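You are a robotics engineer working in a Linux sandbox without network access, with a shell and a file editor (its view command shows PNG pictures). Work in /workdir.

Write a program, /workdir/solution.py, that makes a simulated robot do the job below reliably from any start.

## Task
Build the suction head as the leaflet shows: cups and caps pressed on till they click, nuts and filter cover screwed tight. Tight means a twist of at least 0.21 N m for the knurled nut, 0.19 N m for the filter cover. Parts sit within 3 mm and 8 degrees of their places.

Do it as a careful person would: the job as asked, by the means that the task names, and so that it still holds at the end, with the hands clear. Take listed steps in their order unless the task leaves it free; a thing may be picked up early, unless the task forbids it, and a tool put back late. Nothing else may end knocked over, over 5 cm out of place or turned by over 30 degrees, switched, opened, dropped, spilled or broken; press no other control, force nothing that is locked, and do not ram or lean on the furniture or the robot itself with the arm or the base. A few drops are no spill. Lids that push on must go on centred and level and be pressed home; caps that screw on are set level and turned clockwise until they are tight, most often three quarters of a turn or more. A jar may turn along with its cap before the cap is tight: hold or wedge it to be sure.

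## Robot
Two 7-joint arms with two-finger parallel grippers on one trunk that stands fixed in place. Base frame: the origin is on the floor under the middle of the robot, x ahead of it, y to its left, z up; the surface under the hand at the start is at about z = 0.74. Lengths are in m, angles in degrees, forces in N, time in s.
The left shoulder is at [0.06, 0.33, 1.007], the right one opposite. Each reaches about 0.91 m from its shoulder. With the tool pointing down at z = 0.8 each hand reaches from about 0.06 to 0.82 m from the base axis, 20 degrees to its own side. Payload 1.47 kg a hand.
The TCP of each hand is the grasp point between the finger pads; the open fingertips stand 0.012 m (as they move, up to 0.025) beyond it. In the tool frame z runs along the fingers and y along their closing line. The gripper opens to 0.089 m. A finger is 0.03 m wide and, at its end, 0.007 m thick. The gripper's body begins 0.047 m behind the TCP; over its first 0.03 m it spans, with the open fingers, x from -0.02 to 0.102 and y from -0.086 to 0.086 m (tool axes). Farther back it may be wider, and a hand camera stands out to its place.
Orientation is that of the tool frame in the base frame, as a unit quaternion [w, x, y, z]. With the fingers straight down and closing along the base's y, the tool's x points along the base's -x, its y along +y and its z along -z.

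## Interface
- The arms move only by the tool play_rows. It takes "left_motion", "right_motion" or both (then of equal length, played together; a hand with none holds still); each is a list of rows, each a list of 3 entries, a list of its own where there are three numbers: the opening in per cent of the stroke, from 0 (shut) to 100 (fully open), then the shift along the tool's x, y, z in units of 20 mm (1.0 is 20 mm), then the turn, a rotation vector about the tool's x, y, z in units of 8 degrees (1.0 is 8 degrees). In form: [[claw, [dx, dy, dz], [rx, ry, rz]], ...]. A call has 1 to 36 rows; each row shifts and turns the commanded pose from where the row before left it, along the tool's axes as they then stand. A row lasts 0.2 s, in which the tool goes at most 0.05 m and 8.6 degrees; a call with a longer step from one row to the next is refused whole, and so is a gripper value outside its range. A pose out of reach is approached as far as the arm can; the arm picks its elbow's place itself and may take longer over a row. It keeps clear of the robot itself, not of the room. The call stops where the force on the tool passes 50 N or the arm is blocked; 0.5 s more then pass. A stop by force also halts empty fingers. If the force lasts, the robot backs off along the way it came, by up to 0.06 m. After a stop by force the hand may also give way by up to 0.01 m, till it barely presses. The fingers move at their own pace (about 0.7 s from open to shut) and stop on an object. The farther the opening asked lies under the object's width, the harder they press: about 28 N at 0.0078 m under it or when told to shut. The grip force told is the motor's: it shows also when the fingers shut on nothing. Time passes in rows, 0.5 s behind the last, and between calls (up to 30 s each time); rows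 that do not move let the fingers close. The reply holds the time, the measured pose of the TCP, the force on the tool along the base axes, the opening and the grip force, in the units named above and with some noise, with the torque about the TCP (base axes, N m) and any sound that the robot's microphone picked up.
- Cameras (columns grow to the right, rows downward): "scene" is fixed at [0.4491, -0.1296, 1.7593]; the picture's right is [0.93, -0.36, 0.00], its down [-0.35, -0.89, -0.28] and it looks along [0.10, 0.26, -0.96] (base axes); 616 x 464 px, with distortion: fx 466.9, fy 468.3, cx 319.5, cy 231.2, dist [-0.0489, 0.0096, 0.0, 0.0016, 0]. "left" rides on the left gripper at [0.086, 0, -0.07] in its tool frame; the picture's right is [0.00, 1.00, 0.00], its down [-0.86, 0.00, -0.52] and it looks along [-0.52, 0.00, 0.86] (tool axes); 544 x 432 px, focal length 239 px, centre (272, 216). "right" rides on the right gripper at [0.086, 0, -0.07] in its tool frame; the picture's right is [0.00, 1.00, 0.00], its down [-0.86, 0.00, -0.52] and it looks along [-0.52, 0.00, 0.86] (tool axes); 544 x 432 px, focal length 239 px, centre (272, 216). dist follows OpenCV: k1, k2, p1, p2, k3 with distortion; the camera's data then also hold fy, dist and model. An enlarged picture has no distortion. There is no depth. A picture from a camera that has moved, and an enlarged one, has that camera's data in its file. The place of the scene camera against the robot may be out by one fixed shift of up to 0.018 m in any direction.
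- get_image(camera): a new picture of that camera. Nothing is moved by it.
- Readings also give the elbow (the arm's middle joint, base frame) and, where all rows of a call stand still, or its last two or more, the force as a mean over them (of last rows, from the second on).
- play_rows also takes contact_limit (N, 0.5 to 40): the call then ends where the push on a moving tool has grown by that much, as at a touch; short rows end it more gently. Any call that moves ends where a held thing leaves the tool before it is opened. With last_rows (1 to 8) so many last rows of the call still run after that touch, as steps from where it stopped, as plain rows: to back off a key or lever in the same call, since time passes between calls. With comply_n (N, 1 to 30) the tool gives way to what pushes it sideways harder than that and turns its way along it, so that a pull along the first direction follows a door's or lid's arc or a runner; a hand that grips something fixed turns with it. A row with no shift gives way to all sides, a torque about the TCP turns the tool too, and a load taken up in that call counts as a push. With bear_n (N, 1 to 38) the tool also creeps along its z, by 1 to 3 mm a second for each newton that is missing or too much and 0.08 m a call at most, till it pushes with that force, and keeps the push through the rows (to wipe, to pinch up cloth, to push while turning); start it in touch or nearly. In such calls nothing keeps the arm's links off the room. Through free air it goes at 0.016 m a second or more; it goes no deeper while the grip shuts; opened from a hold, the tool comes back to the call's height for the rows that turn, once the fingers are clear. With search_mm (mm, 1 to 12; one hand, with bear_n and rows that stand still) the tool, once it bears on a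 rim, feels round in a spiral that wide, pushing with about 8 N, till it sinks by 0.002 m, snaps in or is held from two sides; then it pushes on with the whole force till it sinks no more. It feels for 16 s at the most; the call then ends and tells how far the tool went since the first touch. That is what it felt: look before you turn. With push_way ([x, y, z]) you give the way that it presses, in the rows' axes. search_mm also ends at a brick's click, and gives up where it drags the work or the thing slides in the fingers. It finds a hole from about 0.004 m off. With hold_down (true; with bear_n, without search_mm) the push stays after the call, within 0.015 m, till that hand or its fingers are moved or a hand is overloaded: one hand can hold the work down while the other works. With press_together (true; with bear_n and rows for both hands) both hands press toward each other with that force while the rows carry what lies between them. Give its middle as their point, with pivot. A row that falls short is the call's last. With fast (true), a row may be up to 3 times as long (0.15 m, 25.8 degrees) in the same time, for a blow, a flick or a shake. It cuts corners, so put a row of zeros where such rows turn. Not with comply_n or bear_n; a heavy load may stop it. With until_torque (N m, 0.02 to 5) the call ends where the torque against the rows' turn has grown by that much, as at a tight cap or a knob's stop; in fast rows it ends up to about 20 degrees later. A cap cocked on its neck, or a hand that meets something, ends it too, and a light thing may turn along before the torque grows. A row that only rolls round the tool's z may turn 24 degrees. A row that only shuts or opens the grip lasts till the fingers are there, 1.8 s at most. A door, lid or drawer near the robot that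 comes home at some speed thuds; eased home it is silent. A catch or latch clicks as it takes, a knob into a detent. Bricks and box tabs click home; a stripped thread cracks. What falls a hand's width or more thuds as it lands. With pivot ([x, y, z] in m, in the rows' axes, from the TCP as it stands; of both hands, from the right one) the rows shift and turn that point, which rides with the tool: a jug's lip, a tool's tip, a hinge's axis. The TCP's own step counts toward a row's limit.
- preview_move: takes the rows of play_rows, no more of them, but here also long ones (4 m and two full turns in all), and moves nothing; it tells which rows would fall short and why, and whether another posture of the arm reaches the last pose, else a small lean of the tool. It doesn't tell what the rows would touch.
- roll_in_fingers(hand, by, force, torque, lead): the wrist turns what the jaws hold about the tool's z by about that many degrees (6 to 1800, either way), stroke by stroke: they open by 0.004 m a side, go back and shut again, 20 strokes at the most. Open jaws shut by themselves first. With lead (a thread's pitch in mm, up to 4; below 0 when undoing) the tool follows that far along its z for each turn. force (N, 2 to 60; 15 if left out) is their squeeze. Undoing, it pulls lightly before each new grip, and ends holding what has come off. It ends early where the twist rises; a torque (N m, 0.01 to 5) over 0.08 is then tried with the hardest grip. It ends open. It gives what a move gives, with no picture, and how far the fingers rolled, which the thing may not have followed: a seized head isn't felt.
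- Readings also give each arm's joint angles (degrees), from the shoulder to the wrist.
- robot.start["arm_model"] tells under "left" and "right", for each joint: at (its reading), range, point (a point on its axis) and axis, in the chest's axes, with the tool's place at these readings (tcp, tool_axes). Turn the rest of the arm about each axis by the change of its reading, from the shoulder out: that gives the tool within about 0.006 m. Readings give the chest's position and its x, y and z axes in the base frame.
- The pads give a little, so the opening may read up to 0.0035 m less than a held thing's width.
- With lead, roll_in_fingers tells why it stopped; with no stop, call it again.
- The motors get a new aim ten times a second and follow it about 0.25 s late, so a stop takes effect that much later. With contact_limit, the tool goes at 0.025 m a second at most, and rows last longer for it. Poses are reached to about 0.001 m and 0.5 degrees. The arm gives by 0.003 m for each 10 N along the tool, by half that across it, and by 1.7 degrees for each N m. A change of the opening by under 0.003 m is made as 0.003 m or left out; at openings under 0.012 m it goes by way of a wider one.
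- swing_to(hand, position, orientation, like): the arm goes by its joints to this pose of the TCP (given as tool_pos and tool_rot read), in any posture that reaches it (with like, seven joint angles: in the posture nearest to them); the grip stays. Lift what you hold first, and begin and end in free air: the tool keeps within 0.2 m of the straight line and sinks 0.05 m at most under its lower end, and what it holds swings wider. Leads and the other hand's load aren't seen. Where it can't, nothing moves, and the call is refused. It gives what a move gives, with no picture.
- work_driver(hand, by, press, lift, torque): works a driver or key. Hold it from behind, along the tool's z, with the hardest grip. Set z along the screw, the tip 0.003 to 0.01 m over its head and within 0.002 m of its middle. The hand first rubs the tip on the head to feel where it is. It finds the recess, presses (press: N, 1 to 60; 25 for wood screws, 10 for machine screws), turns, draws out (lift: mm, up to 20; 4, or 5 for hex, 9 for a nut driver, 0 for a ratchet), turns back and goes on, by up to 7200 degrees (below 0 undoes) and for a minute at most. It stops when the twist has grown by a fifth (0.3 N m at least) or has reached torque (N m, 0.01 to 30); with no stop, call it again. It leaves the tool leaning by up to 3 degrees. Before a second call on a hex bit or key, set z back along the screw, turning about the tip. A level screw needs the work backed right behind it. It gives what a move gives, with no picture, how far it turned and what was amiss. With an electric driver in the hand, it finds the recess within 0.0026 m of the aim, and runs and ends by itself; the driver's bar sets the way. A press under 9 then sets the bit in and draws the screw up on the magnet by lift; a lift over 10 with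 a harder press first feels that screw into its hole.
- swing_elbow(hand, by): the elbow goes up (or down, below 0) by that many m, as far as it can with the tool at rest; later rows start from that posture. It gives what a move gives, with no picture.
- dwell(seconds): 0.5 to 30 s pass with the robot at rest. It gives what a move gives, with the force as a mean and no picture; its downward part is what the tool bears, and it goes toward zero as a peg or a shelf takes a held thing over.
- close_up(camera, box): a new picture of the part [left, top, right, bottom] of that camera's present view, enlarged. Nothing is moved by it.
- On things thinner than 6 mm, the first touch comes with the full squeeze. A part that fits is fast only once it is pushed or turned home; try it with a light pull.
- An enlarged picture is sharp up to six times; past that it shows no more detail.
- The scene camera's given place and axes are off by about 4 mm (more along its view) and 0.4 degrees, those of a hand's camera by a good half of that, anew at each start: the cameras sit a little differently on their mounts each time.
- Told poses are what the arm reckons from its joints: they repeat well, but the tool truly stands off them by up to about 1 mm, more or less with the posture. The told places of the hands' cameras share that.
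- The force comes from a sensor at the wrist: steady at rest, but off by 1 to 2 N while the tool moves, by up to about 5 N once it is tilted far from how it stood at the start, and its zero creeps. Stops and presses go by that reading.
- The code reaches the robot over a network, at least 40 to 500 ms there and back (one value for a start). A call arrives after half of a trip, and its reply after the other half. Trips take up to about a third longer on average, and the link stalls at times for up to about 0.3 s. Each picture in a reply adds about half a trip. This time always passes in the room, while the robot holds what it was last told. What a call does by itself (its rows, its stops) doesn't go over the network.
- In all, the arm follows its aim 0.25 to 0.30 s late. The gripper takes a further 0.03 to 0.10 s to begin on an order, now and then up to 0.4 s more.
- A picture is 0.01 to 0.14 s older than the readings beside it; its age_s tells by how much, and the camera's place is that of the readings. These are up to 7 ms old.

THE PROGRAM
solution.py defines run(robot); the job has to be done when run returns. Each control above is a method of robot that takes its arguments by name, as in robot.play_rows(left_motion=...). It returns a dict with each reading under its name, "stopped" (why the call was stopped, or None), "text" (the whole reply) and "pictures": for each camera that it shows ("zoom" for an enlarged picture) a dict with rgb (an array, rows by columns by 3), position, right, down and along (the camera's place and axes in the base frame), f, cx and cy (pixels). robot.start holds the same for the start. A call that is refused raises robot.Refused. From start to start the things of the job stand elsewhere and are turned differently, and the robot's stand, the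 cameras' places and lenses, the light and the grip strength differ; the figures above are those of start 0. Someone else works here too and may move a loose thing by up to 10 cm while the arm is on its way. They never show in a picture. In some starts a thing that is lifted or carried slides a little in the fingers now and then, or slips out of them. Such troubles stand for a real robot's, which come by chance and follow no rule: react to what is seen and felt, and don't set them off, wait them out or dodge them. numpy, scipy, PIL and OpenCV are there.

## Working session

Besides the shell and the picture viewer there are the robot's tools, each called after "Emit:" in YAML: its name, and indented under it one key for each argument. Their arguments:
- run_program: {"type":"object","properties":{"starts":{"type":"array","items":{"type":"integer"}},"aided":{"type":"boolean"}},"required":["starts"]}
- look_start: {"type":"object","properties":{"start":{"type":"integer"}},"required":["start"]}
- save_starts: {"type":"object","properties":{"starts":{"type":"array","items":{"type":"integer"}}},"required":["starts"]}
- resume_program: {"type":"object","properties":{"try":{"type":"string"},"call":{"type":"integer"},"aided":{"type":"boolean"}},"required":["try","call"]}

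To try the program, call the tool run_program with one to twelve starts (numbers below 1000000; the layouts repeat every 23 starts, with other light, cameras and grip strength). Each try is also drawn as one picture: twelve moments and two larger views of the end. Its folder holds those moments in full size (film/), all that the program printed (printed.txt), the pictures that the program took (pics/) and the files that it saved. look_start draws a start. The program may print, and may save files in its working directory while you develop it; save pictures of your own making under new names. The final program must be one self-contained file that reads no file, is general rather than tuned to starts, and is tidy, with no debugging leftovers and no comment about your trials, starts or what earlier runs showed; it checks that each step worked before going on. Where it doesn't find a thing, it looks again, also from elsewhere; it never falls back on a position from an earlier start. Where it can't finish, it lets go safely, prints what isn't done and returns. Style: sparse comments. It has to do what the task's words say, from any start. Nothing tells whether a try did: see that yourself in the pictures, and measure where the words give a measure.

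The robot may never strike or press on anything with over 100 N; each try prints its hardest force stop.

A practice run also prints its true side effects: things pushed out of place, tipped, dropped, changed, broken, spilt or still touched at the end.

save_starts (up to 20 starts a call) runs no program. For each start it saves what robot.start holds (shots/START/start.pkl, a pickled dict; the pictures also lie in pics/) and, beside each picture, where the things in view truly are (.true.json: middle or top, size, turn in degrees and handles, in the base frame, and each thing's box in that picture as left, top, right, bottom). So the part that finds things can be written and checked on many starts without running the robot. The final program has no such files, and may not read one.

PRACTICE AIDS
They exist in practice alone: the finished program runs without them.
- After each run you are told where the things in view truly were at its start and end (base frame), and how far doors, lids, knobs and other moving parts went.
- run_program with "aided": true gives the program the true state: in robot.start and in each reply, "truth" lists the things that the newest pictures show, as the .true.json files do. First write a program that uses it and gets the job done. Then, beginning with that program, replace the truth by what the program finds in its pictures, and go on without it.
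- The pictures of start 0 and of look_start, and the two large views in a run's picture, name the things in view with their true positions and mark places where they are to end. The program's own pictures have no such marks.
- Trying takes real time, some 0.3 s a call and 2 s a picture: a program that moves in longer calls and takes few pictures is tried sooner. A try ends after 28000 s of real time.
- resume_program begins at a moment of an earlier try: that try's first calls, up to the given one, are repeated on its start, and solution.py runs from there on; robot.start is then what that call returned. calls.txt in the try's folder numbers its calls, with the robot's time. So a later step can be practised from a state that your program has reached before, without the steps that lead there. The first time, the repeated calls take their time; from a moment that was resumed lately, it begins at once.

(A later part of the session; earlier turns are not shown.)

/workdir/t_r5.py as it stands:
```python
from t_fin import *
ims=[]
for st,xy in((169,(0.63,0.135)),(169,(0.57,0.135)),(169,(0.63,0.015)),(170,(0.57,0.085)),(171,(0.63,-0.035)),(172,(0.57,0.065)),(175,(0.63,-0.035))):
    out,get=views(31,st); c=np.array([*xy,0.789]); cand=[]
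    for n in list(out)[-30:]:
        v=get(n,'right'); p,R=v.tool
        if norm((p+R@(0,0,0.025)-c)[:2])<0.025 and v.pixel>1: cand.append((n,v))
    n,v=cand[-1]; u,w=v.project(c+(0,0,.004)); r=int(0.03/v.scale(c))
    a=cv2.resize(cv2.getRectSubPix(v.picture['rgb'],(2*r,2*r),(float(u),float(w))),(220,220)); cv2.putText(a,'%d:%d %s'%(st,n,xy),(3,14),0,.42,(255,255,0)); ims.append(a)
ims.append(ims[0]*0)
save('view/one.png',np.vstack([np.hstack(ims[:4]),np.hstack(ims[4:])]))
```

Emit:
run_program:
  starts: [177,178,179,180,181,182,183,184,185,186,187]

```text
start 177: the program ran to its end; ended at 1033 s after 482 calls; force stops 0; side effects: none; picture: runs/032_start177/film.png
truly, at the start (base frame, m): spacer ring middle [0.77, 0.091, 0.746], turned 10.0 degrees; spacer ring middle [0.704, 0.126, 0.746], turned -82.0 degrees; spacer ring middle [0.482, 0.247, 0.746], turned -11.0 degrees; spacer ring middle [0.774, 0.343, 0.746], turned 165.0 degrees; stop bar middle [0.861, 0.275, 0.748], turned 124.0 degrees; air filter middle [0.551, -0.206, 0.757], turned -52.0 degrees; suction cup middle [0.721, -0.227, 0.757], turned 173.0 degrees; suction cup middle [0.772, -0.143, 0.757], turned 16.0 degrees; suction cup middle [0.612, -0.398, 0.757], turned 114.0 degrees; suction cup middle [0.432, 0.025, 0.757], turned 155.0 degrees; blanking cap middle [0.658, 0.249, 0.748], turned -122.0 degrees; knurled nut middle [0.402, 0.227, 0.748], turned 144.0 degrees; blanking cap middle [0.483, -0.142, 0.748], turned 106.0 degrees; knurled nut middle [0.7, 0.182, 0.748], turned -98.0 degrees; filter cover middle [0.726, 0.008, 0.766], turned -161.0 degrees
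truly, at the end (base frame, m): spacer ring middle [0.63, -0.036, 0.789], turned 9.0 degrees; spacer ring middle [0.63, 0.085, 0.789], turned -82.0 degrees; spacer ring middle [0.57, 0.084, 0.789], turned -11.0 degrees; spacer ring middle [0.57, -0.035, 0.789], turned 165.0 degrees; stop bar middle [0.601, 0.145, 0.786], turned 90.0 degrees; air filter middle [0.6, -0.115, 0.804], turned -52.0 degrees; suction cup middle [0.63, -0.035, 0.812], turned 172.0 degrees; suction cup middle [0.57, 0.085, 0.812], turned 15.0 degrees; suction cup middle [0.57, -0.035, 0.812], turned 115.0 degrees; suction cup middle [0.63, 0.085, 0.812], turned 157.0 degrees; blanking cap middle [0.57, 0.025, 0.797], turned 110.0 degrees; knurled nut middle [0.566, 0.145, 0.802], turned 83.0 degrees; blanking cap middle [0.63, 0.025, 0.797], turned -73.0 degrees; knurled nut middle [0.634, 0.145, 0.802], turned -126.0 degrees; filter cover middle [0.6, -0.115, 0.805], turned -161.0 degrees
Fitted: stop bar.
Fitted: knurled nut.
The knurled nut is not where it was; looking again.
Fitted: knurled nut.
Fitted: blanking cap.
The blanking cap has not found its seat; feeling for it.
Fitted: blanking cap.
Fitted: spacer ring.
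Fitted: spacer ring.
Fitted: spacer ring.
Fitted: spacer ring.
The suction cup has not found its seat; feeling for it.
Fitted: suction cup.
The suction cup has not found its seat; feeling for it.
Fitted: suction cup.
Fitted: suction cup.
Fitted: suction cup.
Fitted: air filter.
Fitted: filter cover.
The suction head is built.

start 178: the program ran to its end; ended at 1146 s after 573 calls; force stops 0; side effects: none; picture: runs/032_start178/film.png
truly, at the start (base frame, m): spacer ring middle [0.69, 0.134, 0.746], turned -17.0 degrees; spacer ring middle [0.577, 0.112, 0.746], turned 42.0 degrees; spacer ring middle [0.856, 0.044, 0.746], turned 31.0 degrees; spacer ring middle [0.763, 0.241, 0.746], turned -38.0 degrees; stop bar middle [0.412, -0.077, 0.748], turned 27.0 degrees; air filter middle [0.853, -0.153, 0.757], turned 153.0 degrees; suction cup middle [0.517, -0.181, 0.757], turned 173.0 degrees; suction cup middle [0.558, -0.13, 0.757], turned 3.0 degrees; suction cup middle [0.747, -0.257, 0.757], turned 79.0 degrees; suction cup middle [0.598, -0.421, 0.757], turned -171.0 degrees; blanking cap middle [0.554, -0.032, 0.748], turned -177.0 degrees; knurled nut middle [0.748, -0.099, 0.748], turned -165.0 degrees; blanking cap middle [0.571, 0.032, 0.748], turned -77.0 degrees; knurled nut middle [0.452, 0.262, 0.748], turned -146.0 degrees; filter cover middle [0.816, -0.05, 0.766], turned -119.0 degrees
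truly, at the end (base frame, m): spacer ring middle [0.681, -0.015, 0.789], turned -20.0 degrees; spacer ring middle [0.62, -0.015, 0.789], turned 42.0 degrees; spacer ring middle [0.62, -0.135, 0.789], turned -9.0 degrees; spacer ring middle [0.681, -0.135, 0.789], turned -36.0 degrees; stop bar middle [0.65, 0.045, 0.786], turned 90.0 degrees; air filter middle [0.651, -0.215, 0.804], turned 153.0 degrees; suction cup middle [0.62, -0.015, 0.812], turned 179.0 degrees; suction cup middle [0.68, -0.015, 0.812], turned 1.0 degrees; suction cup middle [0.68, -0.135, 0.812], turned 88.0 degrees; suction cup middle [0.62, -0.135, 0.812], turned -168.0 degrees; blanking cap middle [0.68, -0.075, 0.797], turned 9.0 degrees; knurled nut middle [0.616, 0.045, 0.802], turned 168.0 degrees; blanking cap middle [0.62, -0.075, 0.797], turned 91.0 degrees; knurled nut middle [0.684, 0.045, 0.802], turned 174.0 degrees; filter cover middle [0.65, -0.215, 0.805], turned -115.0 degrees
Fitted: stop bar.
Fitted: knurled nut.
Fitted: knurled nut.
Fitted: blanking cap.
Setback: the blanking cap has slid in the fingers.
The blanking cap is not where it was; looking again.
Fitted: blanking cap.
Fitted: spacer ring.
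Fitted: spacer ring.
Fitted: spacer ring.
Fitted: spacer ring.
Fitted: suction cup.
Setback: the suction cup has slid in the fingers.
Setback: the suction cup has slid in the fingers.
Fitted: suction cup.
The suction cup has not found its seat; feeling for it.
Fitted: suction cup.
Fitted: suction cup.
Fitted: air filter.
Fitted: filter cover.
The suction head is built.

start 179: the program ran to its end; ended at 1030 s after 465 calls; force stops 0; side effects: none; picture: runs/032_start179/film.png
truly, at the start (base frame, m): spacer ring middle [0.801, 0.063, 0.746], turned 71.0 degrees; spacer ring middle [0.769, 0.357, 0.746], turned 61.0 degrees; spacer ring middle [0.447, 0.03, 0.746], turned 153.0 degrees; spacer ring middle [0.698, 0.134, 0.746], turned -170.0 degrees; stop bar middle [0.497, 0.337, 0.748], turned -40.0 degrees; air filter middle [0.537, -0.214, 0.757], turned 180.0 degrees; suction cup middle [0.629, -0.297, 0.757], turned 121.0 degrees; suction cup middle [0.687, -0.304, 0.757], turned 100.0 degrees; suction cup middle [0.374, -0.356, 0.757], turned -91.0 degrees; suction cup middle [0.51, -0.153, 0.757], turned 111.0 degrees; blanking cap middle [0.735, 0.048, 0.748], turned 171.0 degrees; knurled nut middle [0.708, 0.31, 0.748], turned -121.0 degrees; blanking cap middle [0.51, 0.243, 0.748], turned 169.0 degrees; knurled nut middle [0.743, 0.138, 0.748], turned 80.0 degrees; filter cover middle [0.656, -0.199, 0.766], turned 86.0 degrees
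truly, at the end (base frame, m): spacer ring middle [0.63, 0.015, 0.789], turned 71.0 degrees; spacer ring middle [0.57, 0.014, 0.789], turned 61.0 degrees; spacer ring middle [0.57, 0.135, 0.789], turned 152.0 degrees; spacer ring middle [0.63, 0.135, 0.789], turned -175.0 degrees; stop bar middle [0.601, 0.195, 0.786], turned -90.0 degrees; air filter middle [0.601, -0.065, 0.804], turned -180.0 degrees; suction cup middle [0.57, 0.135, 0.812], turned 122.0 degrees; suction cup middle [0.63, 0.015, 0.812], turned 102.0 degrees; suction cup middle [0.57, 0.015, 0.812], turned -90.0 degrees; suction cup middle [0.63, 0.135, 0.812], turned 108.0 degrees; blanking cap middle [0.57, 0.075, 0.797], turned -31.0 degrees; knurled nut middle [0.634, 0.195, 0.802], turned -147.0 degrees; blanking cap middle [0.63, 0.075, 0.797], turned -104.0 degrees; knurled nut middle [0.566, 0.195, 0.802], turned 112.0 degrees; filter cover middle [0.6, -0.065, 0.805], turned 92.0 degrees
Fitted: stop bar.
The knurled nut is not where it was; looking again.
Fitted: knurled nut.
Fitted: knurled nut.
Fitted: blanking cap.
Fitted: blanking cap.
Fitted: spacer ring.
Fitted: spacer ring.
Fitted: spacer ring.
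Fitted: spacer ring.
The suction cup has not found its seat; feeling for it.
Fitted: suction cup.
Fitted: suction cup.
Fitted: suction cup.
Fitted: suction cup.
Fitted: air filter.
Fitted: filter cover.
The suction head is built.

start 180: the program ran to its end; ended at 1045 s after 466 calls; force stops 0; side effects: none; picture: runs/032_start180/film.png
truly, at the start (base frame, m): spacer ring middle [0.52, 0.103, 0.746], turned -151.0 degrees; spacer ring middle [0.596, 0.297, 0.746], turned 166.0 degrees; spacer ring middle [0.663, 0.319, 0.746], turned -45.0 degrees; spacer ring middle [0.788, 0.177, 0.746], turned 169.0 degrees; stop bar middle [0.754, 0.002, 0.748], turned 84.0 degrees; air filter middle [0.725, -0.338, 0.757], turned 165.0 degrees; suction cup middle [0.424, -0.087, 0.757], turned 40.0 degrees; suction cup middle [0.424, -0.354, 0.757], turned 141.0 degrees; suction cup middle [0.765, -0.218, 0.757], turned -152.0 degrees; suction cup middle [0.693, -0.263, 0.757], turned 129.0 degrees; blanking cap middle [0.762, 0.229, 0.748], turned 135.0 degrees; knurled nut middle [0.478, 0.036, 0.748], turned 98.0 degrees; blanking cap middle [0.734, 0.127, 0.748], turned 54.0 degrees; knurled nut middle [0.59, 0.349, 0.748], turned -123.0 degrees; filter cover middle [0.492, -0.084, 0.766], turned -70.0 degrees
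truly, at the end (base frame, m): spacer ring middle [0.631, 0.085, 0.789], turned -151.0 degrees; spacer ring middle [0.57, 0.084, 0.789], turned 169.0 degrees; spacer ring middle [0.57, -0.035, 0.789], turned -46.0 degrees; spacer ring middle [0.63, -0.036, 0.789], turned 168.0 degrees; stop bar middle [0.601, 0.144, 0.786], turned 90.0 degrees; air filter middle [0.601, -0.115, 0.804], turned 165.0 degrees; suction cup middle [0.63, 0.085, 0.812], turned 47.0 degrees; suction cup middle [0.57, -0.035, 0.812], turned 142.0 degrees; suction cup middle [0.57, 0.085, 0.812], turned -144.0 degrees; suction cup middle [0.63, -0.035, 0.812], turned 130.0 degrees; blanking cap middle [0.63, 0.025, 0.797], turned -15.0 degrees; knurled nut middle [0.634, 0.145, 0.802], turned 75.0 degrees; blanking cap middle [0.57, 0.025, 0.797], turned -140.0 degrees; knurled nut middle [0.566, 0.145, 0.802], turned 163.0 degrees; filter cover middle [0.6, -0.115, 0.805], turned -65.0 degrees
Fitted: stop bar.
Fitted: knurled nut.
Fitted: knurled nut.
The blanking cap has not found its seat; feeling for it.
Fitted: blanking cap.
Fitted: blanking cap.
Fitted: spacer ring.
Fitted: spacer ring.
Fitted: spacer ring.
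Fitted: spacer ring.
The suction cup has not found its seat; feeling for it.
Fitted: suction cup.
The suction cup has not found its seat; feeling for it.
Fitted: suction cup.
Fitted: suction cup.
Fitted: suction cup.
Fitted: air filter.
Fitted: filter cover.
The suction head is built.

start 181: the program ran to its end; ended at 1117 s after 518 calls; force stops 0; side effects: none; picture: runs/032_start181/film.png
truly, at the start (base frame, m): spacer ring middle [0.709, 0.265, 0.746], turned -99.0 degrees; spacer ring middle [0.723, 0.022, 0.746], turned -66.0 degrees; spacer ring middle [0.57, 0.084, 0.746], turned 5.0 degrees; spacer ring middle [0.662, 0.339, 0.746], turned -79.0 degrees; stop bar middle [0.551, 0.229, 0.748], turned 165.0 degrees; air filter middle [0.813, -0.182, 0.757], turned 117.0 degrees; suction cup middle [0.576, 0.022, 0.757], turned 42.0 degrees; suction cup middle [0.49, -0.16, 0.757], turned 118.0 degrees; suction cup middle [0.504, 0.017, 0.757], turned 157.0 degrees; suction cup middle [0.452, -0.267, 0.757], turned 19.0 degrees; blanking cap middle [0.734, 0.107, 0.748], turned 134.0 degrees; knurled nut middle [0.787, 0.353, 0.748], turned -178.0 degrees; blanking cap middle [0.45, 0.085, 0.748], turned 2.0 degrees; knurled nut middle [0.791, 0.122, 0.748], turned 0.0 degrees; filter cover middle [0.521, -0.071, 0.766], turned 92.0 degrees
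truly, at the end (base frame, m): spacer ring middle [0.621, 0.135, 0.789], turned -99.0 degrees; spacer ring middle [0.62, 0.015, 0.789], turned -67.0 degrees; spacer ring middle [0.68, 0.135, 0.789], turned 6.0 degrees; spacer ring middle [0.68, 0.014, 0.789], turned -93.0 degrees; stop bar middle [0.651, 0.195, 0.786], turned 90.0 degrees; air filter middle [0.65, -0.065, 0.804], turned 118.0 degrees; suction cup middle [0.62, 0.135, 0.812], turned 71.0 degrees; suction cup middle [0.68, 0.015, 0.812], turned 116.0 degrees; suction cup middle [0.68, 0.135, 0.812], turned 157.0 degrees; suction cup middle [0.62, 0.015, 0.812], turned 20.0 degrees; blanking cap middle [0.62, 0.075, 0.797], turned -127.0 degrees; knurled nut middle [0.684, 0.195, 0.802], turned 157.0 degrees; blanking cap middle [0.68, 0.075, 0.797], turned -148.0 degrees; knurled nut middle [0.616, 0.195, 0.802], turned 1.0 degrees; filter cover middle [0.65, -0.065, 0.805], turned 100.0 degrees
Fitted: stop bar.
Fitted: knurled nut.
Fitted: knurled nut.
Fitted: blanking cap.
The blanking cap has not found its seat; feeling for it.
Fitted: blanking cap.
Fitted: spacer ring.
Fitted: spacer ring.
Fitted: spacer ring.
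Fitted: spacer ring.
Setback: the suction cup has slid in the fingers.
The suction cup has not found its seat; feeling for it.
Fitted: suction cup.
Fitted: suction cup.
The suction cup has not found its seat; feeling for it.
Fitted: suction cup.
Fitted: suction cup.
Fitted: air filter.
Fitted: filter cover.
The suction head is built.

start 182: the program ran to its end; ended at 1131 s after 479 calls; force stops 0; side effects: none; picture: runs/032_start182/film.png
truly, at the start (base frame, m): spacer ring middle [0.704, 0.202, 0.746], turned 13.0 degrees; spacer ring middle [0.412, 0.389, 0.746], turned 7.0 degrees; spacer ring middle [0.519, 0.087, 0.746], turned -26.0 degrees; spacer ring middle [0.715, 0.094, 0.746], turned -74.0 degrees; stop bar middle [0.797, 0.069, 0.748], turned -170.0 degrees; air filter middle [0.531, -0.148, 0.757], turned -4.0 degrees; suction cup middle [0.589, -0.303, 0.757], turned -165.0 degrees; suction cup middle [0.407, 0.073, 0.757], turned -123.0 degrees; suction cup middle [0.477, 0.027, 0.757], turned 151.0 degrees; suction cup middle [0.672, -0.209, 0.757], turned 25.0 degrees; blanking cap middle [0.354, -0.154, 0.748], turned 0.0 degrees; knurled nut middle [0.753, 0.498, 0.748], turned -142.0 degrees; blanking cap middle [0.701, 0.248, 0.748], turned 5.0 degrees; knurled nut middle [0.396, 0.151, 0.748], turned 75.0 degrees; filter cover middle [0.682, -0.102, 0.766], turned 27.0 degrees
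truly, at the end (base frame, m): spacer ring middle [0.631, 0.185, 0.789], turned 19.0 degrees; spacer ring middle [0.57, 0.185, 0.789], turned -25.0 degrees; spacer ring middle [0.63, 0.065, 0.789], turned -73.0 degrees; stop bar middle [0.601, 0.245, 0.786], turned 90.0 degrees; air filter middle [0.6, -0.015, 0.804], turned -4.0 degrees; suction cup middle [0.63, 0.065, 0.812], turned -167.0 degrees; suction cup middle [0.57, 0.065, 0.812], turned -123.0 degrees; suction cup middle [0.63, 0.185, 0.812], turned 178.0 degrees; suction cup middle [0.57, 0.185, 0.812], turned 73.0 degrees; blanking cap middle [0.63, 0.125, 0.797], turned 153.0 degrees; knurled nut middle [0.566, 0.245, 0.802], turned -137.0 degrees; blanking cap middle [0.57, 0.125, 0.797], turned 112.0 degrees; knurled nut middle [0.634, 0.245, 0.802], turned 49.0 degrees; filter cover middle [0.6, -0.015, 0.805], turned 34.0 degrees
Fitted: stop bar.
Fitted: knurled nut.
Fitted: knurled nut.
Fitted: blanking cap.
Fitted: blanking cap.
Fitted: spacer ring.
Fitted: spacer ring.
Fitted: spacer ring.
Fitted: spacer ring.
The suction cup has not found its seat; feeling for it.
Fitted: suction cup.
Fitted: suction cup.
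Fitted: suction cup.
Fitted: suction cup.
Fitted: air filter.
Fitted: filter cover.
The suction head is built.

start 183: the program ran to its end; ended at 1187 s after 492 calls; force stops 0; side effects: none; picture: runs/032_start183/film.png
truly, at the start (base frame, m): spacer ring middle [0.531, 0.218, 0.746], turned 100.0 degrees; spacer ring middle [0.646, 0.317, 0.746], turned -177.0 degrees; spacer ring middle [0.768, -0.071, 0.746], turned 152.0 degrees; spacer ring middle [0.655, 0.216, 0.746], turned -172.0 degrees; stop bar middle [0.403, 0.076, 0.748], turned 9.0 degrees; air filter middle [0.683, -0.227, 0.757], turned 168.0 degrees; suction cup middle [0.66, -0.309, 0.757], turned -135.0 degrees; suction cup middle [0.373, -0.181, 0.757], turned -40.0 degrees; suction cup middle [0.813, -0.133, 0.757], turned 172.0 degrees; suction cup middle [0.493, 0.017, 0.757], turned 108.0 degrees; blanking cap middle [0.503, 0.155, 0.748], turned -131.0 degrees; knurled nut middle [0.527, -0.16, 0.748], turned 115.0 degrees; blanking cap middle [0.673, -0.058, 0.748], turned -146.0 degrees; knurled nut middle [0.773, 0.106, 0.748], turned -136.0 degrees; filter cover middle [0.733, -0.296, 0.766], turned 61.0 degrees
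truly, at the end (base frame, m): spacer ring middle [0.571, 0.085, 0.789], turned 93.0 degrees; spacer ring middle [0.571, -0.035, 0.789], turned -177.0 degrees; spacer ring middle [0.63, -0.035, 0.789], turned 152.0 degrees; spacer ring middle [0.631, 0.085, 0.789], turned -172.0 degrees; stop bar middle [0.6, 0.145, 0.786], turned 90.0 degrees; air filter middle [0.6, -0.115, 0.804], turned 170.0 degrees; suction cup middle [0.63, -0.035, 0.812], turned -137.0 degrees; suction cup middle [0.57, -0.035, 0.812], turned -40.0 degrees; suction cup middle [0.57, 0.085, 0.812], turned 164.0 degrees; suction cup middle [0.63, 0.085, 0.812], turned 104.0 degrees; blanking cap middle [0.63, 0.025, 0.797], turned 48.0 degrees; knurled nut middle [0.634, 0.145, 0.802], turned 74.0 degrees; blanking cap middle [0.57, 0.025, 0.797], turned 68.0 degrees; knurled nut middle [0.566, 0.145, 0.802], turned -147.0 degrees; filter cover middle [0.6, -0.115, 0.805], turned 67.0 degrees
Fitted: stop bar.
Fitted: knurled nut.
Fitted: knurled nut.
Fitted: blanking cap.
Fitted: blanking cap.
Fitted: spacer ring.
Fitted: spacer ring.
Fitted: spacer ring.
Fitted: spacer ring.
The suction cup has not found its seat; feeling for it.
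Fitted: suction cup.
The suction cup has not found its seat; feeling for it.
Fitted: suction cup.
The suction cup has not found its seat; feeling for it.
Fitted: suction cup.
Fitted: suction cup.
Fitted: air filter.
Fitted: filter cover.
The suction head is built.

start 184: the program ran to its end; ended at 1065 s after 480 calls; force stops 0; side effects: none; picture: runs/032_start184/film.png
truly, at the start (base frame, m): spacer ring middle [0.68, 0.375, 0.746], turned -156.0 degrees; spacer ring middle [0.522, 0.067, 0.746], turned 0.0 degrees; spacer ring middle [0.598, 0.348, 0.746], turned 52.0 degrees; spacer ring middle [0.454, 0.229, 0.746], turned -74.0 degrees; stop bar middle [0.772, 0.322, 0.748], turned -73.0 degrees; air filter middle [0.532, 0.014, 0.757], turned -126.0 degrees; suction cup middle [0.761, -0.192, 0.757], turned -7.0 degrees; suction cup middle [0.431, -0.212, 0.757], turned -97.0 degrees; suction cup middle [0.7, -0.253, 0.757], turned -95.0 degrees; suction cup middle [0.702, -0.158, 0.757], turned -28.0 degrees; blanking cap middle [0.752, 0.078, 0.748], turned 141.0 degrees; knurled nut middle [0.474, 0.305, 0.748], turned 139.0 degrees; blanking cap middle [0.748, 0.167, 0.748], turned 80.0 degrees; knurled nut middle [0.548, 0.381, 0.748], turned 133.0 degrees; filter cover middle [0.559, -0.188, 0.766], turned -22.0 degrees
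truly, at the end (base frame, m): spacer ring middle [0.62, 0.015, 0.789], turned -157.0 degrees; spacer ring middle [0.68, 0.135, 0.789], turned 0.0 degrees; spacer ring middle [0.681, 0.015, 0.789], turned 52.0 degrees; stop bar middle [0.649, 0.195, 0.786], turned -90.0 degrees; air filter middle [0.65, -0.065, 0.804], turned -126.0 degrees; suction cup middle [0.62, 0.135, 0.812], turned -6.0 degrees; suction cup middle [0.62, 0.015, 0.812], turned -98.0 degrees; suction cup middle [0.68, 0.015, 0.812], turned -95.0 degrees; suction cup middle [0.68, 0.135, 0.812], turned 65.0 degrees; blanking cap middle [0.62, 0.075, 0.797], turned 65.0 degrees; knurled nut middle [0.616, 0.195, 0.802], turned 172.0 degrees; blanking cap middle [0.68, 0.075, 0.797], turned -121.0 degrees; knurled nut middle [0.684, 0.195, 0.802], turned 123.0 degrees; filter cover middle [0.65, -0.065, 0.805], turned -15.0 degrees
Fitted: stop bar.
Fitted: knurled nut.
Fitted: knurled nut.
Setback: the fingers did not close on the blanking cap.
The blanking cap has not found its seat; feeling for it.
Fitted: blanking cap.
Fitted: blanking cap.
Fitted: spacer ring.
Fitted: spacer ring.
Fitted: spacer ring.
Fitted: spacer ring.
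The suction cup has not found its seat; feeling for it.
Fitted: suction cup.
Fitted: suction cup.
The suction cup has not found its seat; feeling for it.
Fitted: suction cup.
Fitted: suction cup.
Fitted: air filter.
Fitted: filter cover.
The suction head is built.

start 185: the program ran to its end; ended at 1070 s after 487 calls; force stops 0; side effects: none; picture: runs/032_start185/film.png
truly, at the start (base frame, m): spacer ring middle [0.63, 0.365, 0.746], turned 131.0 degrees; spacer ring middle [0.488, 0.156, 0.746], turned 149.0 degrees; spacer ring middle [0.733, 0.04, 0.746], turned 90.0 degrees; spacer ring middle [0.742, 0.216, 0.746], turned 96.0 degrees; stop bar middle [0.429, 0.069, 0.748], turned -164.0 degrees; air filter middle [0.731, -0.099, 0.757], turned 129.0 degrees; suction cup middle [0.556, 0.161, 0.757], turned -24.0 degrees; suction cup middle [0.759, -0.043, 0.757], turned 66.0 degrees; suction cup middle [0.499, -0.268, 0.757], turned -108.0 degrees; suction cup middle [0.652, -0.154, 0.757], turned -57.0 degrees; blanking cap middle [0.711, 0.293, 0.748], turned 86.0 degrees; knurled nut middle [0.642, 0.259, 0.748], turned -119.0 degrees; blanking cap middle [0.703, -0.28, 0.748], turned 167.0 degrees; knurled nut middle [0.819, 0.125, 0.748], turned -11.0 degrees; filter cover middle [0.849, -0.106, 0.766], turned 152.0 degrees
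truly, at the end (base frame, m): spacer ring middle [0.62, 0.134, 0.789], turned 150.0 degrees; spacer ring middle [0.68, 0.015, 0.789], turned 90.0 degrees; spacer ring middle [0.68, 0.135, 0.789], turned 96.0 degrees; stop bar middle [0.65, 0.195, 0.786], turned -90.0 degrees; air filter middle [0.651, -0.065, 0.804], turned 128.0 degrees; suction cup middle [0.68, 0.135, 0.812], turned -22.0 degrees; suction cup middle [0.62, 0.135, 0.812], turned 65.0 degrees; suction cup middle [0.62, 0.015, 0.812], turned -111.0 degrees; suction cup middle [0.68, 0.015, 0.812], turned 65.0 degrees; blanking cap middle [0.68, 0.075, 0.797], turned -96.0 degrees; knurled nut middle [0.684, 0.195, 0.802], turned 111.0 degrees; blanking cap middle [0.62, 0.075, 0.797], turned -22.0 degrees; knurled nut middle [0.616, 0.195, 0.802], turned -22.0 degrees; filter cover middle [0.65, -0.065, 0.805], turned -170.0 degrees
Fitted: stop bar.
Fitted: knurled nut.
Fitted: knurled nut.
Fitted: blanking cap.
The blanking cap is not where it was; looking again.
The blanking cap has not found its seat; feeling for it.
Fitted: blanking cap.
Fitted: spacer ring.
Fitted: spacer ring.
The spacer ring has not found its seat; feeling for it.
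Fitted: spacer ring.
Fitted: spacer ring.
The suction cup has not found its seat; feeling for it.
Fitted: suction cup.
Fitted: suction cup.
Fitted: suction cup.
Fitted: suction cup.
Fitted: air filter.
Fitted: filter cover.
The suction head is built.

start 186: the program ran to its end; ended at 961 s after 434 calls; force stops 0; side effects: none; picture: runs/032_start186/film.png
truly, at the start (base frame, m): spacer ring middle [0.566, 0.332, 0.746], turned 135.0 degrees; spacer ring middle [0.764, 0.331, 0.746], turned -178.0 degrees; spacer ring middle [0.634, 0.462, 0.746], turned -58.0 degrees; spacer ring middle [0.728, 0.128, 0.746], turned -33.0 degrees; stop bar middle [0.458, 0.241, 0.748], turned -27.0 degrees; air filter middle [0.437, -0.147, 0.757], turned 67.0 degrees; suction cup middle [0.645, -0.283, 0.757], turned 127.0 degrees; suction cup middle [0.567, -0.127, 0.757], turned -53.0 degrees; suction cup middle [0.665, -0.099, 0.757], turned 121.0 degrees; suction cup middle [0.444, -0.045, 0.757], turned 166.0 degrees; blanking cap middle [0.74, -0.071, 0.748], turned 100.0 degrees; knurled nut middle [0.486, 0.039, 0.748], turned -97.0 degrees; blanking cap middle [0.742, -0.176, 0.748], turned -7.0 degrees; knurled nut middle [0.536, 0.387, 0.748], turned -103.0 degrees; filter cover middle [0.637, -0.17, 0.766], turned 103.0 degrees
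truly, at the end (base frame, m): spacer ring middle [0.57, 0.185, 0.789], turned 134.0 degrees; spacer ring middle [0.63, 0.065, 0.789], turned -178.0 degrees; spacer ring middle [0.57, 0.064, 0.789], turned -57.0 degrees; spacer ring middle [0.63, 0.184, 0.789], turned -33.0 degrees; stop bar middle [0.601, 0.245, 0.786], turned -90.0 degrees; air filter middle [0.601, -0.015, 0.804], turned 67.0 degrees; suction cup middle [0.57, 0.065, 0.812], turned 127.0 degrees; suction cup middle [0.63, 0.065, 0.812], turned -50.0 degrees; suction cup middle [0.63, 0.185, 0.812], turned 120.0 degrees; suction cup middle [0.57, 0.185, 0.812], turned 179.0 degrees; blanking cap middle [0.63, 0.125, 0.797], turned -109.0 degrees; knurled nut middle [0.566, 0.245, 0.802], turned -97.0 degrees; blanking cap middle [0.57, 0.125, 0.797], turned -106.0 degrees; knurled nut middle [0.634, 0.245, 0.802], turned -132.0 degrees; filter cover middle [0.6, -0.015, 0.805], turned 112.0 degrees
Fitted: stop bar.
Fitted: knurled nut.
Fitted: knurled nut.
The blanking cap has not found its seat; feeling for it.
Fitted: blanking cap.
Fitted: blanking cap.
Fitted: spacer ring.
Fitted: spacer ring.
Fitted: spacer ring.
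Fitted: spacer ring.
The suction cup has not found its seat; feeling for it.
Fitted: suction cup.
The suction cup has not found its seat; feeling for it.
Fitted: suction cup.
Fitted: suction cup.
Fitted: suction cup.
Fitted: air filter.
Fitted: filter cover.
The suction head is built.

start 187: the program ran to its end; ended at 1141 s after 551 calls; force stops 0; side effects: none; picture: runs/032_start187/film.png
truly, at the start (base frame, m): spacer ring middle [0.591, 0.141, 0.746], turned 178.0 degrees; spacer ring middle [0.752, 0.182, 0.746], turned 25.0 degrees; spacer ring middle [0.696, 0.17, 0.746], turned -78.0 degrees; spacer ring middle [0.47, 0.077, 0.746], turned 160.0 degrees; stop bar middle [0.761, -0.051, 0.748], turned -13.0 degrees; air filter middle [0.688, -0.336, 0.757], turned 32.0 degrees; suction cup middle [0.697, -0.038, 0.757], turned -12.0 degrees; suction cup middle [0.548, -0.31, 0.757], turned 109.0 degrees; suction cup middle [0.524, -0.232, 0.757], turned 172.0 degrees; suction cup middle [0.453, -0.344, 0.757], turned -163.0 degrees; blanking cap middle [0.448, -0.142, 0.748], turned 93.0 degrees; knurled nut middle [0.675, 0.038, 0.748], turned -25.0 degrees; blanking cap middle [0.727, -0.208, 0.748], turned 155.0 degrees; knurled nut middle [0.381, 0.166, 0.748], turned 150.0 degrees; filter cover middle [0.506, -0.131, 0.766], turned 148.0 degrees
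truly, at the end (base frame, m): spacer ring middle [0.631, 0.035, 0.789], turned 143.0 degrees; spacer ring middle [0.57, -0.085, 0.789], turned 39.0 degrees; spacer ring middle [0.63, -0.085, 0.789], turned -78.0 degrees; spacer ring middle [0.571, 0.035, 0.789], turned 166.0 degrees; stop bar middle [0.601, 0.095, 0.786], turned -90.0 degrees; air filter middle [0.601, -0.165, 0.804], turned 32.0 degrees; suction cup middle [0.63, 0.035, 0.812], turned -9.0 degrees; suction cup middle [0.63, -0.085, 0.812], turned 93.0 degrees; suction cup middle [0.57, 0.035, 0.812], turned 123.0 degrees; suction cup middle [0.57, -0.085, 0.812], turned -157.0 degrees; blanking cap middle [0.63, -0.025, 0.797], turned -87.0 degrees; knurled nut middle [0.566, 0.095, 0.802], turned -37.0 degrees; blanking cap middle [0.57, -0.025, 0.797], turned -69.0 degrees; knurled nut middle [0.634, 0.095, 0.802], turned 122.0 degrees; filter cover middle [0.6, -0.165, 0.805], turned 157.0 degrees
Fitted: stop bar.
Fitted: knurled nut.
Setback: the knurled nut slipped out of the fingers.
Fitted: knurled nut.
Fitted: blanking cap.
Fitted: blanking cap.
Setback: the spacer ring slipped out of the fingers.
Fitted: spacer ring.
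Fitted: spacer ring.
Fitted: spacer ring.
Fitted: spacer ring.
The suction cup has not found its seat; feeling for it.
Fitted: suction cup.
The suction cup has not found its seat; feeling for it.
Fitted: suction cup.
The suction cup has not found its seat; feeling for it.
Setback: the suction cup does not go onto its seat.
The suction cup has not found its seat; feeling for it.
Fitted: suction cup.
The suction cup has not found its seat; feeling for it.
Fitted: suction cup.
Fitted: air filter.
Fitted: filter cover.
The suction head is built.
```

```bash
cd /workdir && sed -i 's/for st,xy in(.*$/for st,xy in((182,(0.57,0.065)),(184,(0.62,0.135)),(185,(0.62,0.015))):/; s/views(31,st)/views(32,st)/; s/^ims.append(ims\[0\]\*0)$//; s/^save(.*$/save("view\/one.png",np.hstack(ims))/' t_r5.py && python t_r5.py
cat runs/03[12]_start*/printed.txt | grep -v "^Fitted\|has not found" | sed -E 's/(stop bar|knurled nut|blanking cap|spacer ring|suction cup|air filter|filter cover)/X/' | sort | uniq -c
echo tries with slips: $(grep -l "slipped out" runs/03[12]_start*/printed.txt | wc -l); echo tries with slides: $(grep -l "has slid" runs/03[12]_start*/printed.txt | wc -l)
cmp solution.py runs/032_start187/solution.py && cmp solution.py runs/031_start166/solution.py && echo same file
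grep -nEi "truth|pickle|open\(|imwrite|debug|trial|start [0-9]|todo:" solution.py; grep -n "^import\|^from" solution.py; grep -c "#" solution.py; wc -l solution.py
```

```text
      1 Setback: the X did not click.
      1 Setback: the X does not go onto its seat.
      8 Setback: the X has slid in the fingers.
      9 Setback: the X slipped out of the fingers.
      5 Setback: the fingers did not close on the X.
      6 The X is not where it was; looking again.
     23 The suction head is built.
tries with slips: 5
tries with slides: 5
same file
1712:        while self.todo:
1740:    if job.todo:
2:import itertools
3:from contextlib import suppress
4:from dataclasses import dataclass, replace
5:from functools import cached_property, lru_cache
7:import cv2
8:import numpy as np
9:from scipy import ndimage
10:from scipy.optimize import least_squares
11:from scipy.spatial.transform import Rotation
45
1743 solution.py
```

View /workdir/view/one.png

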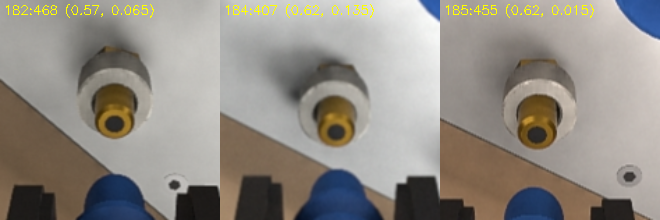

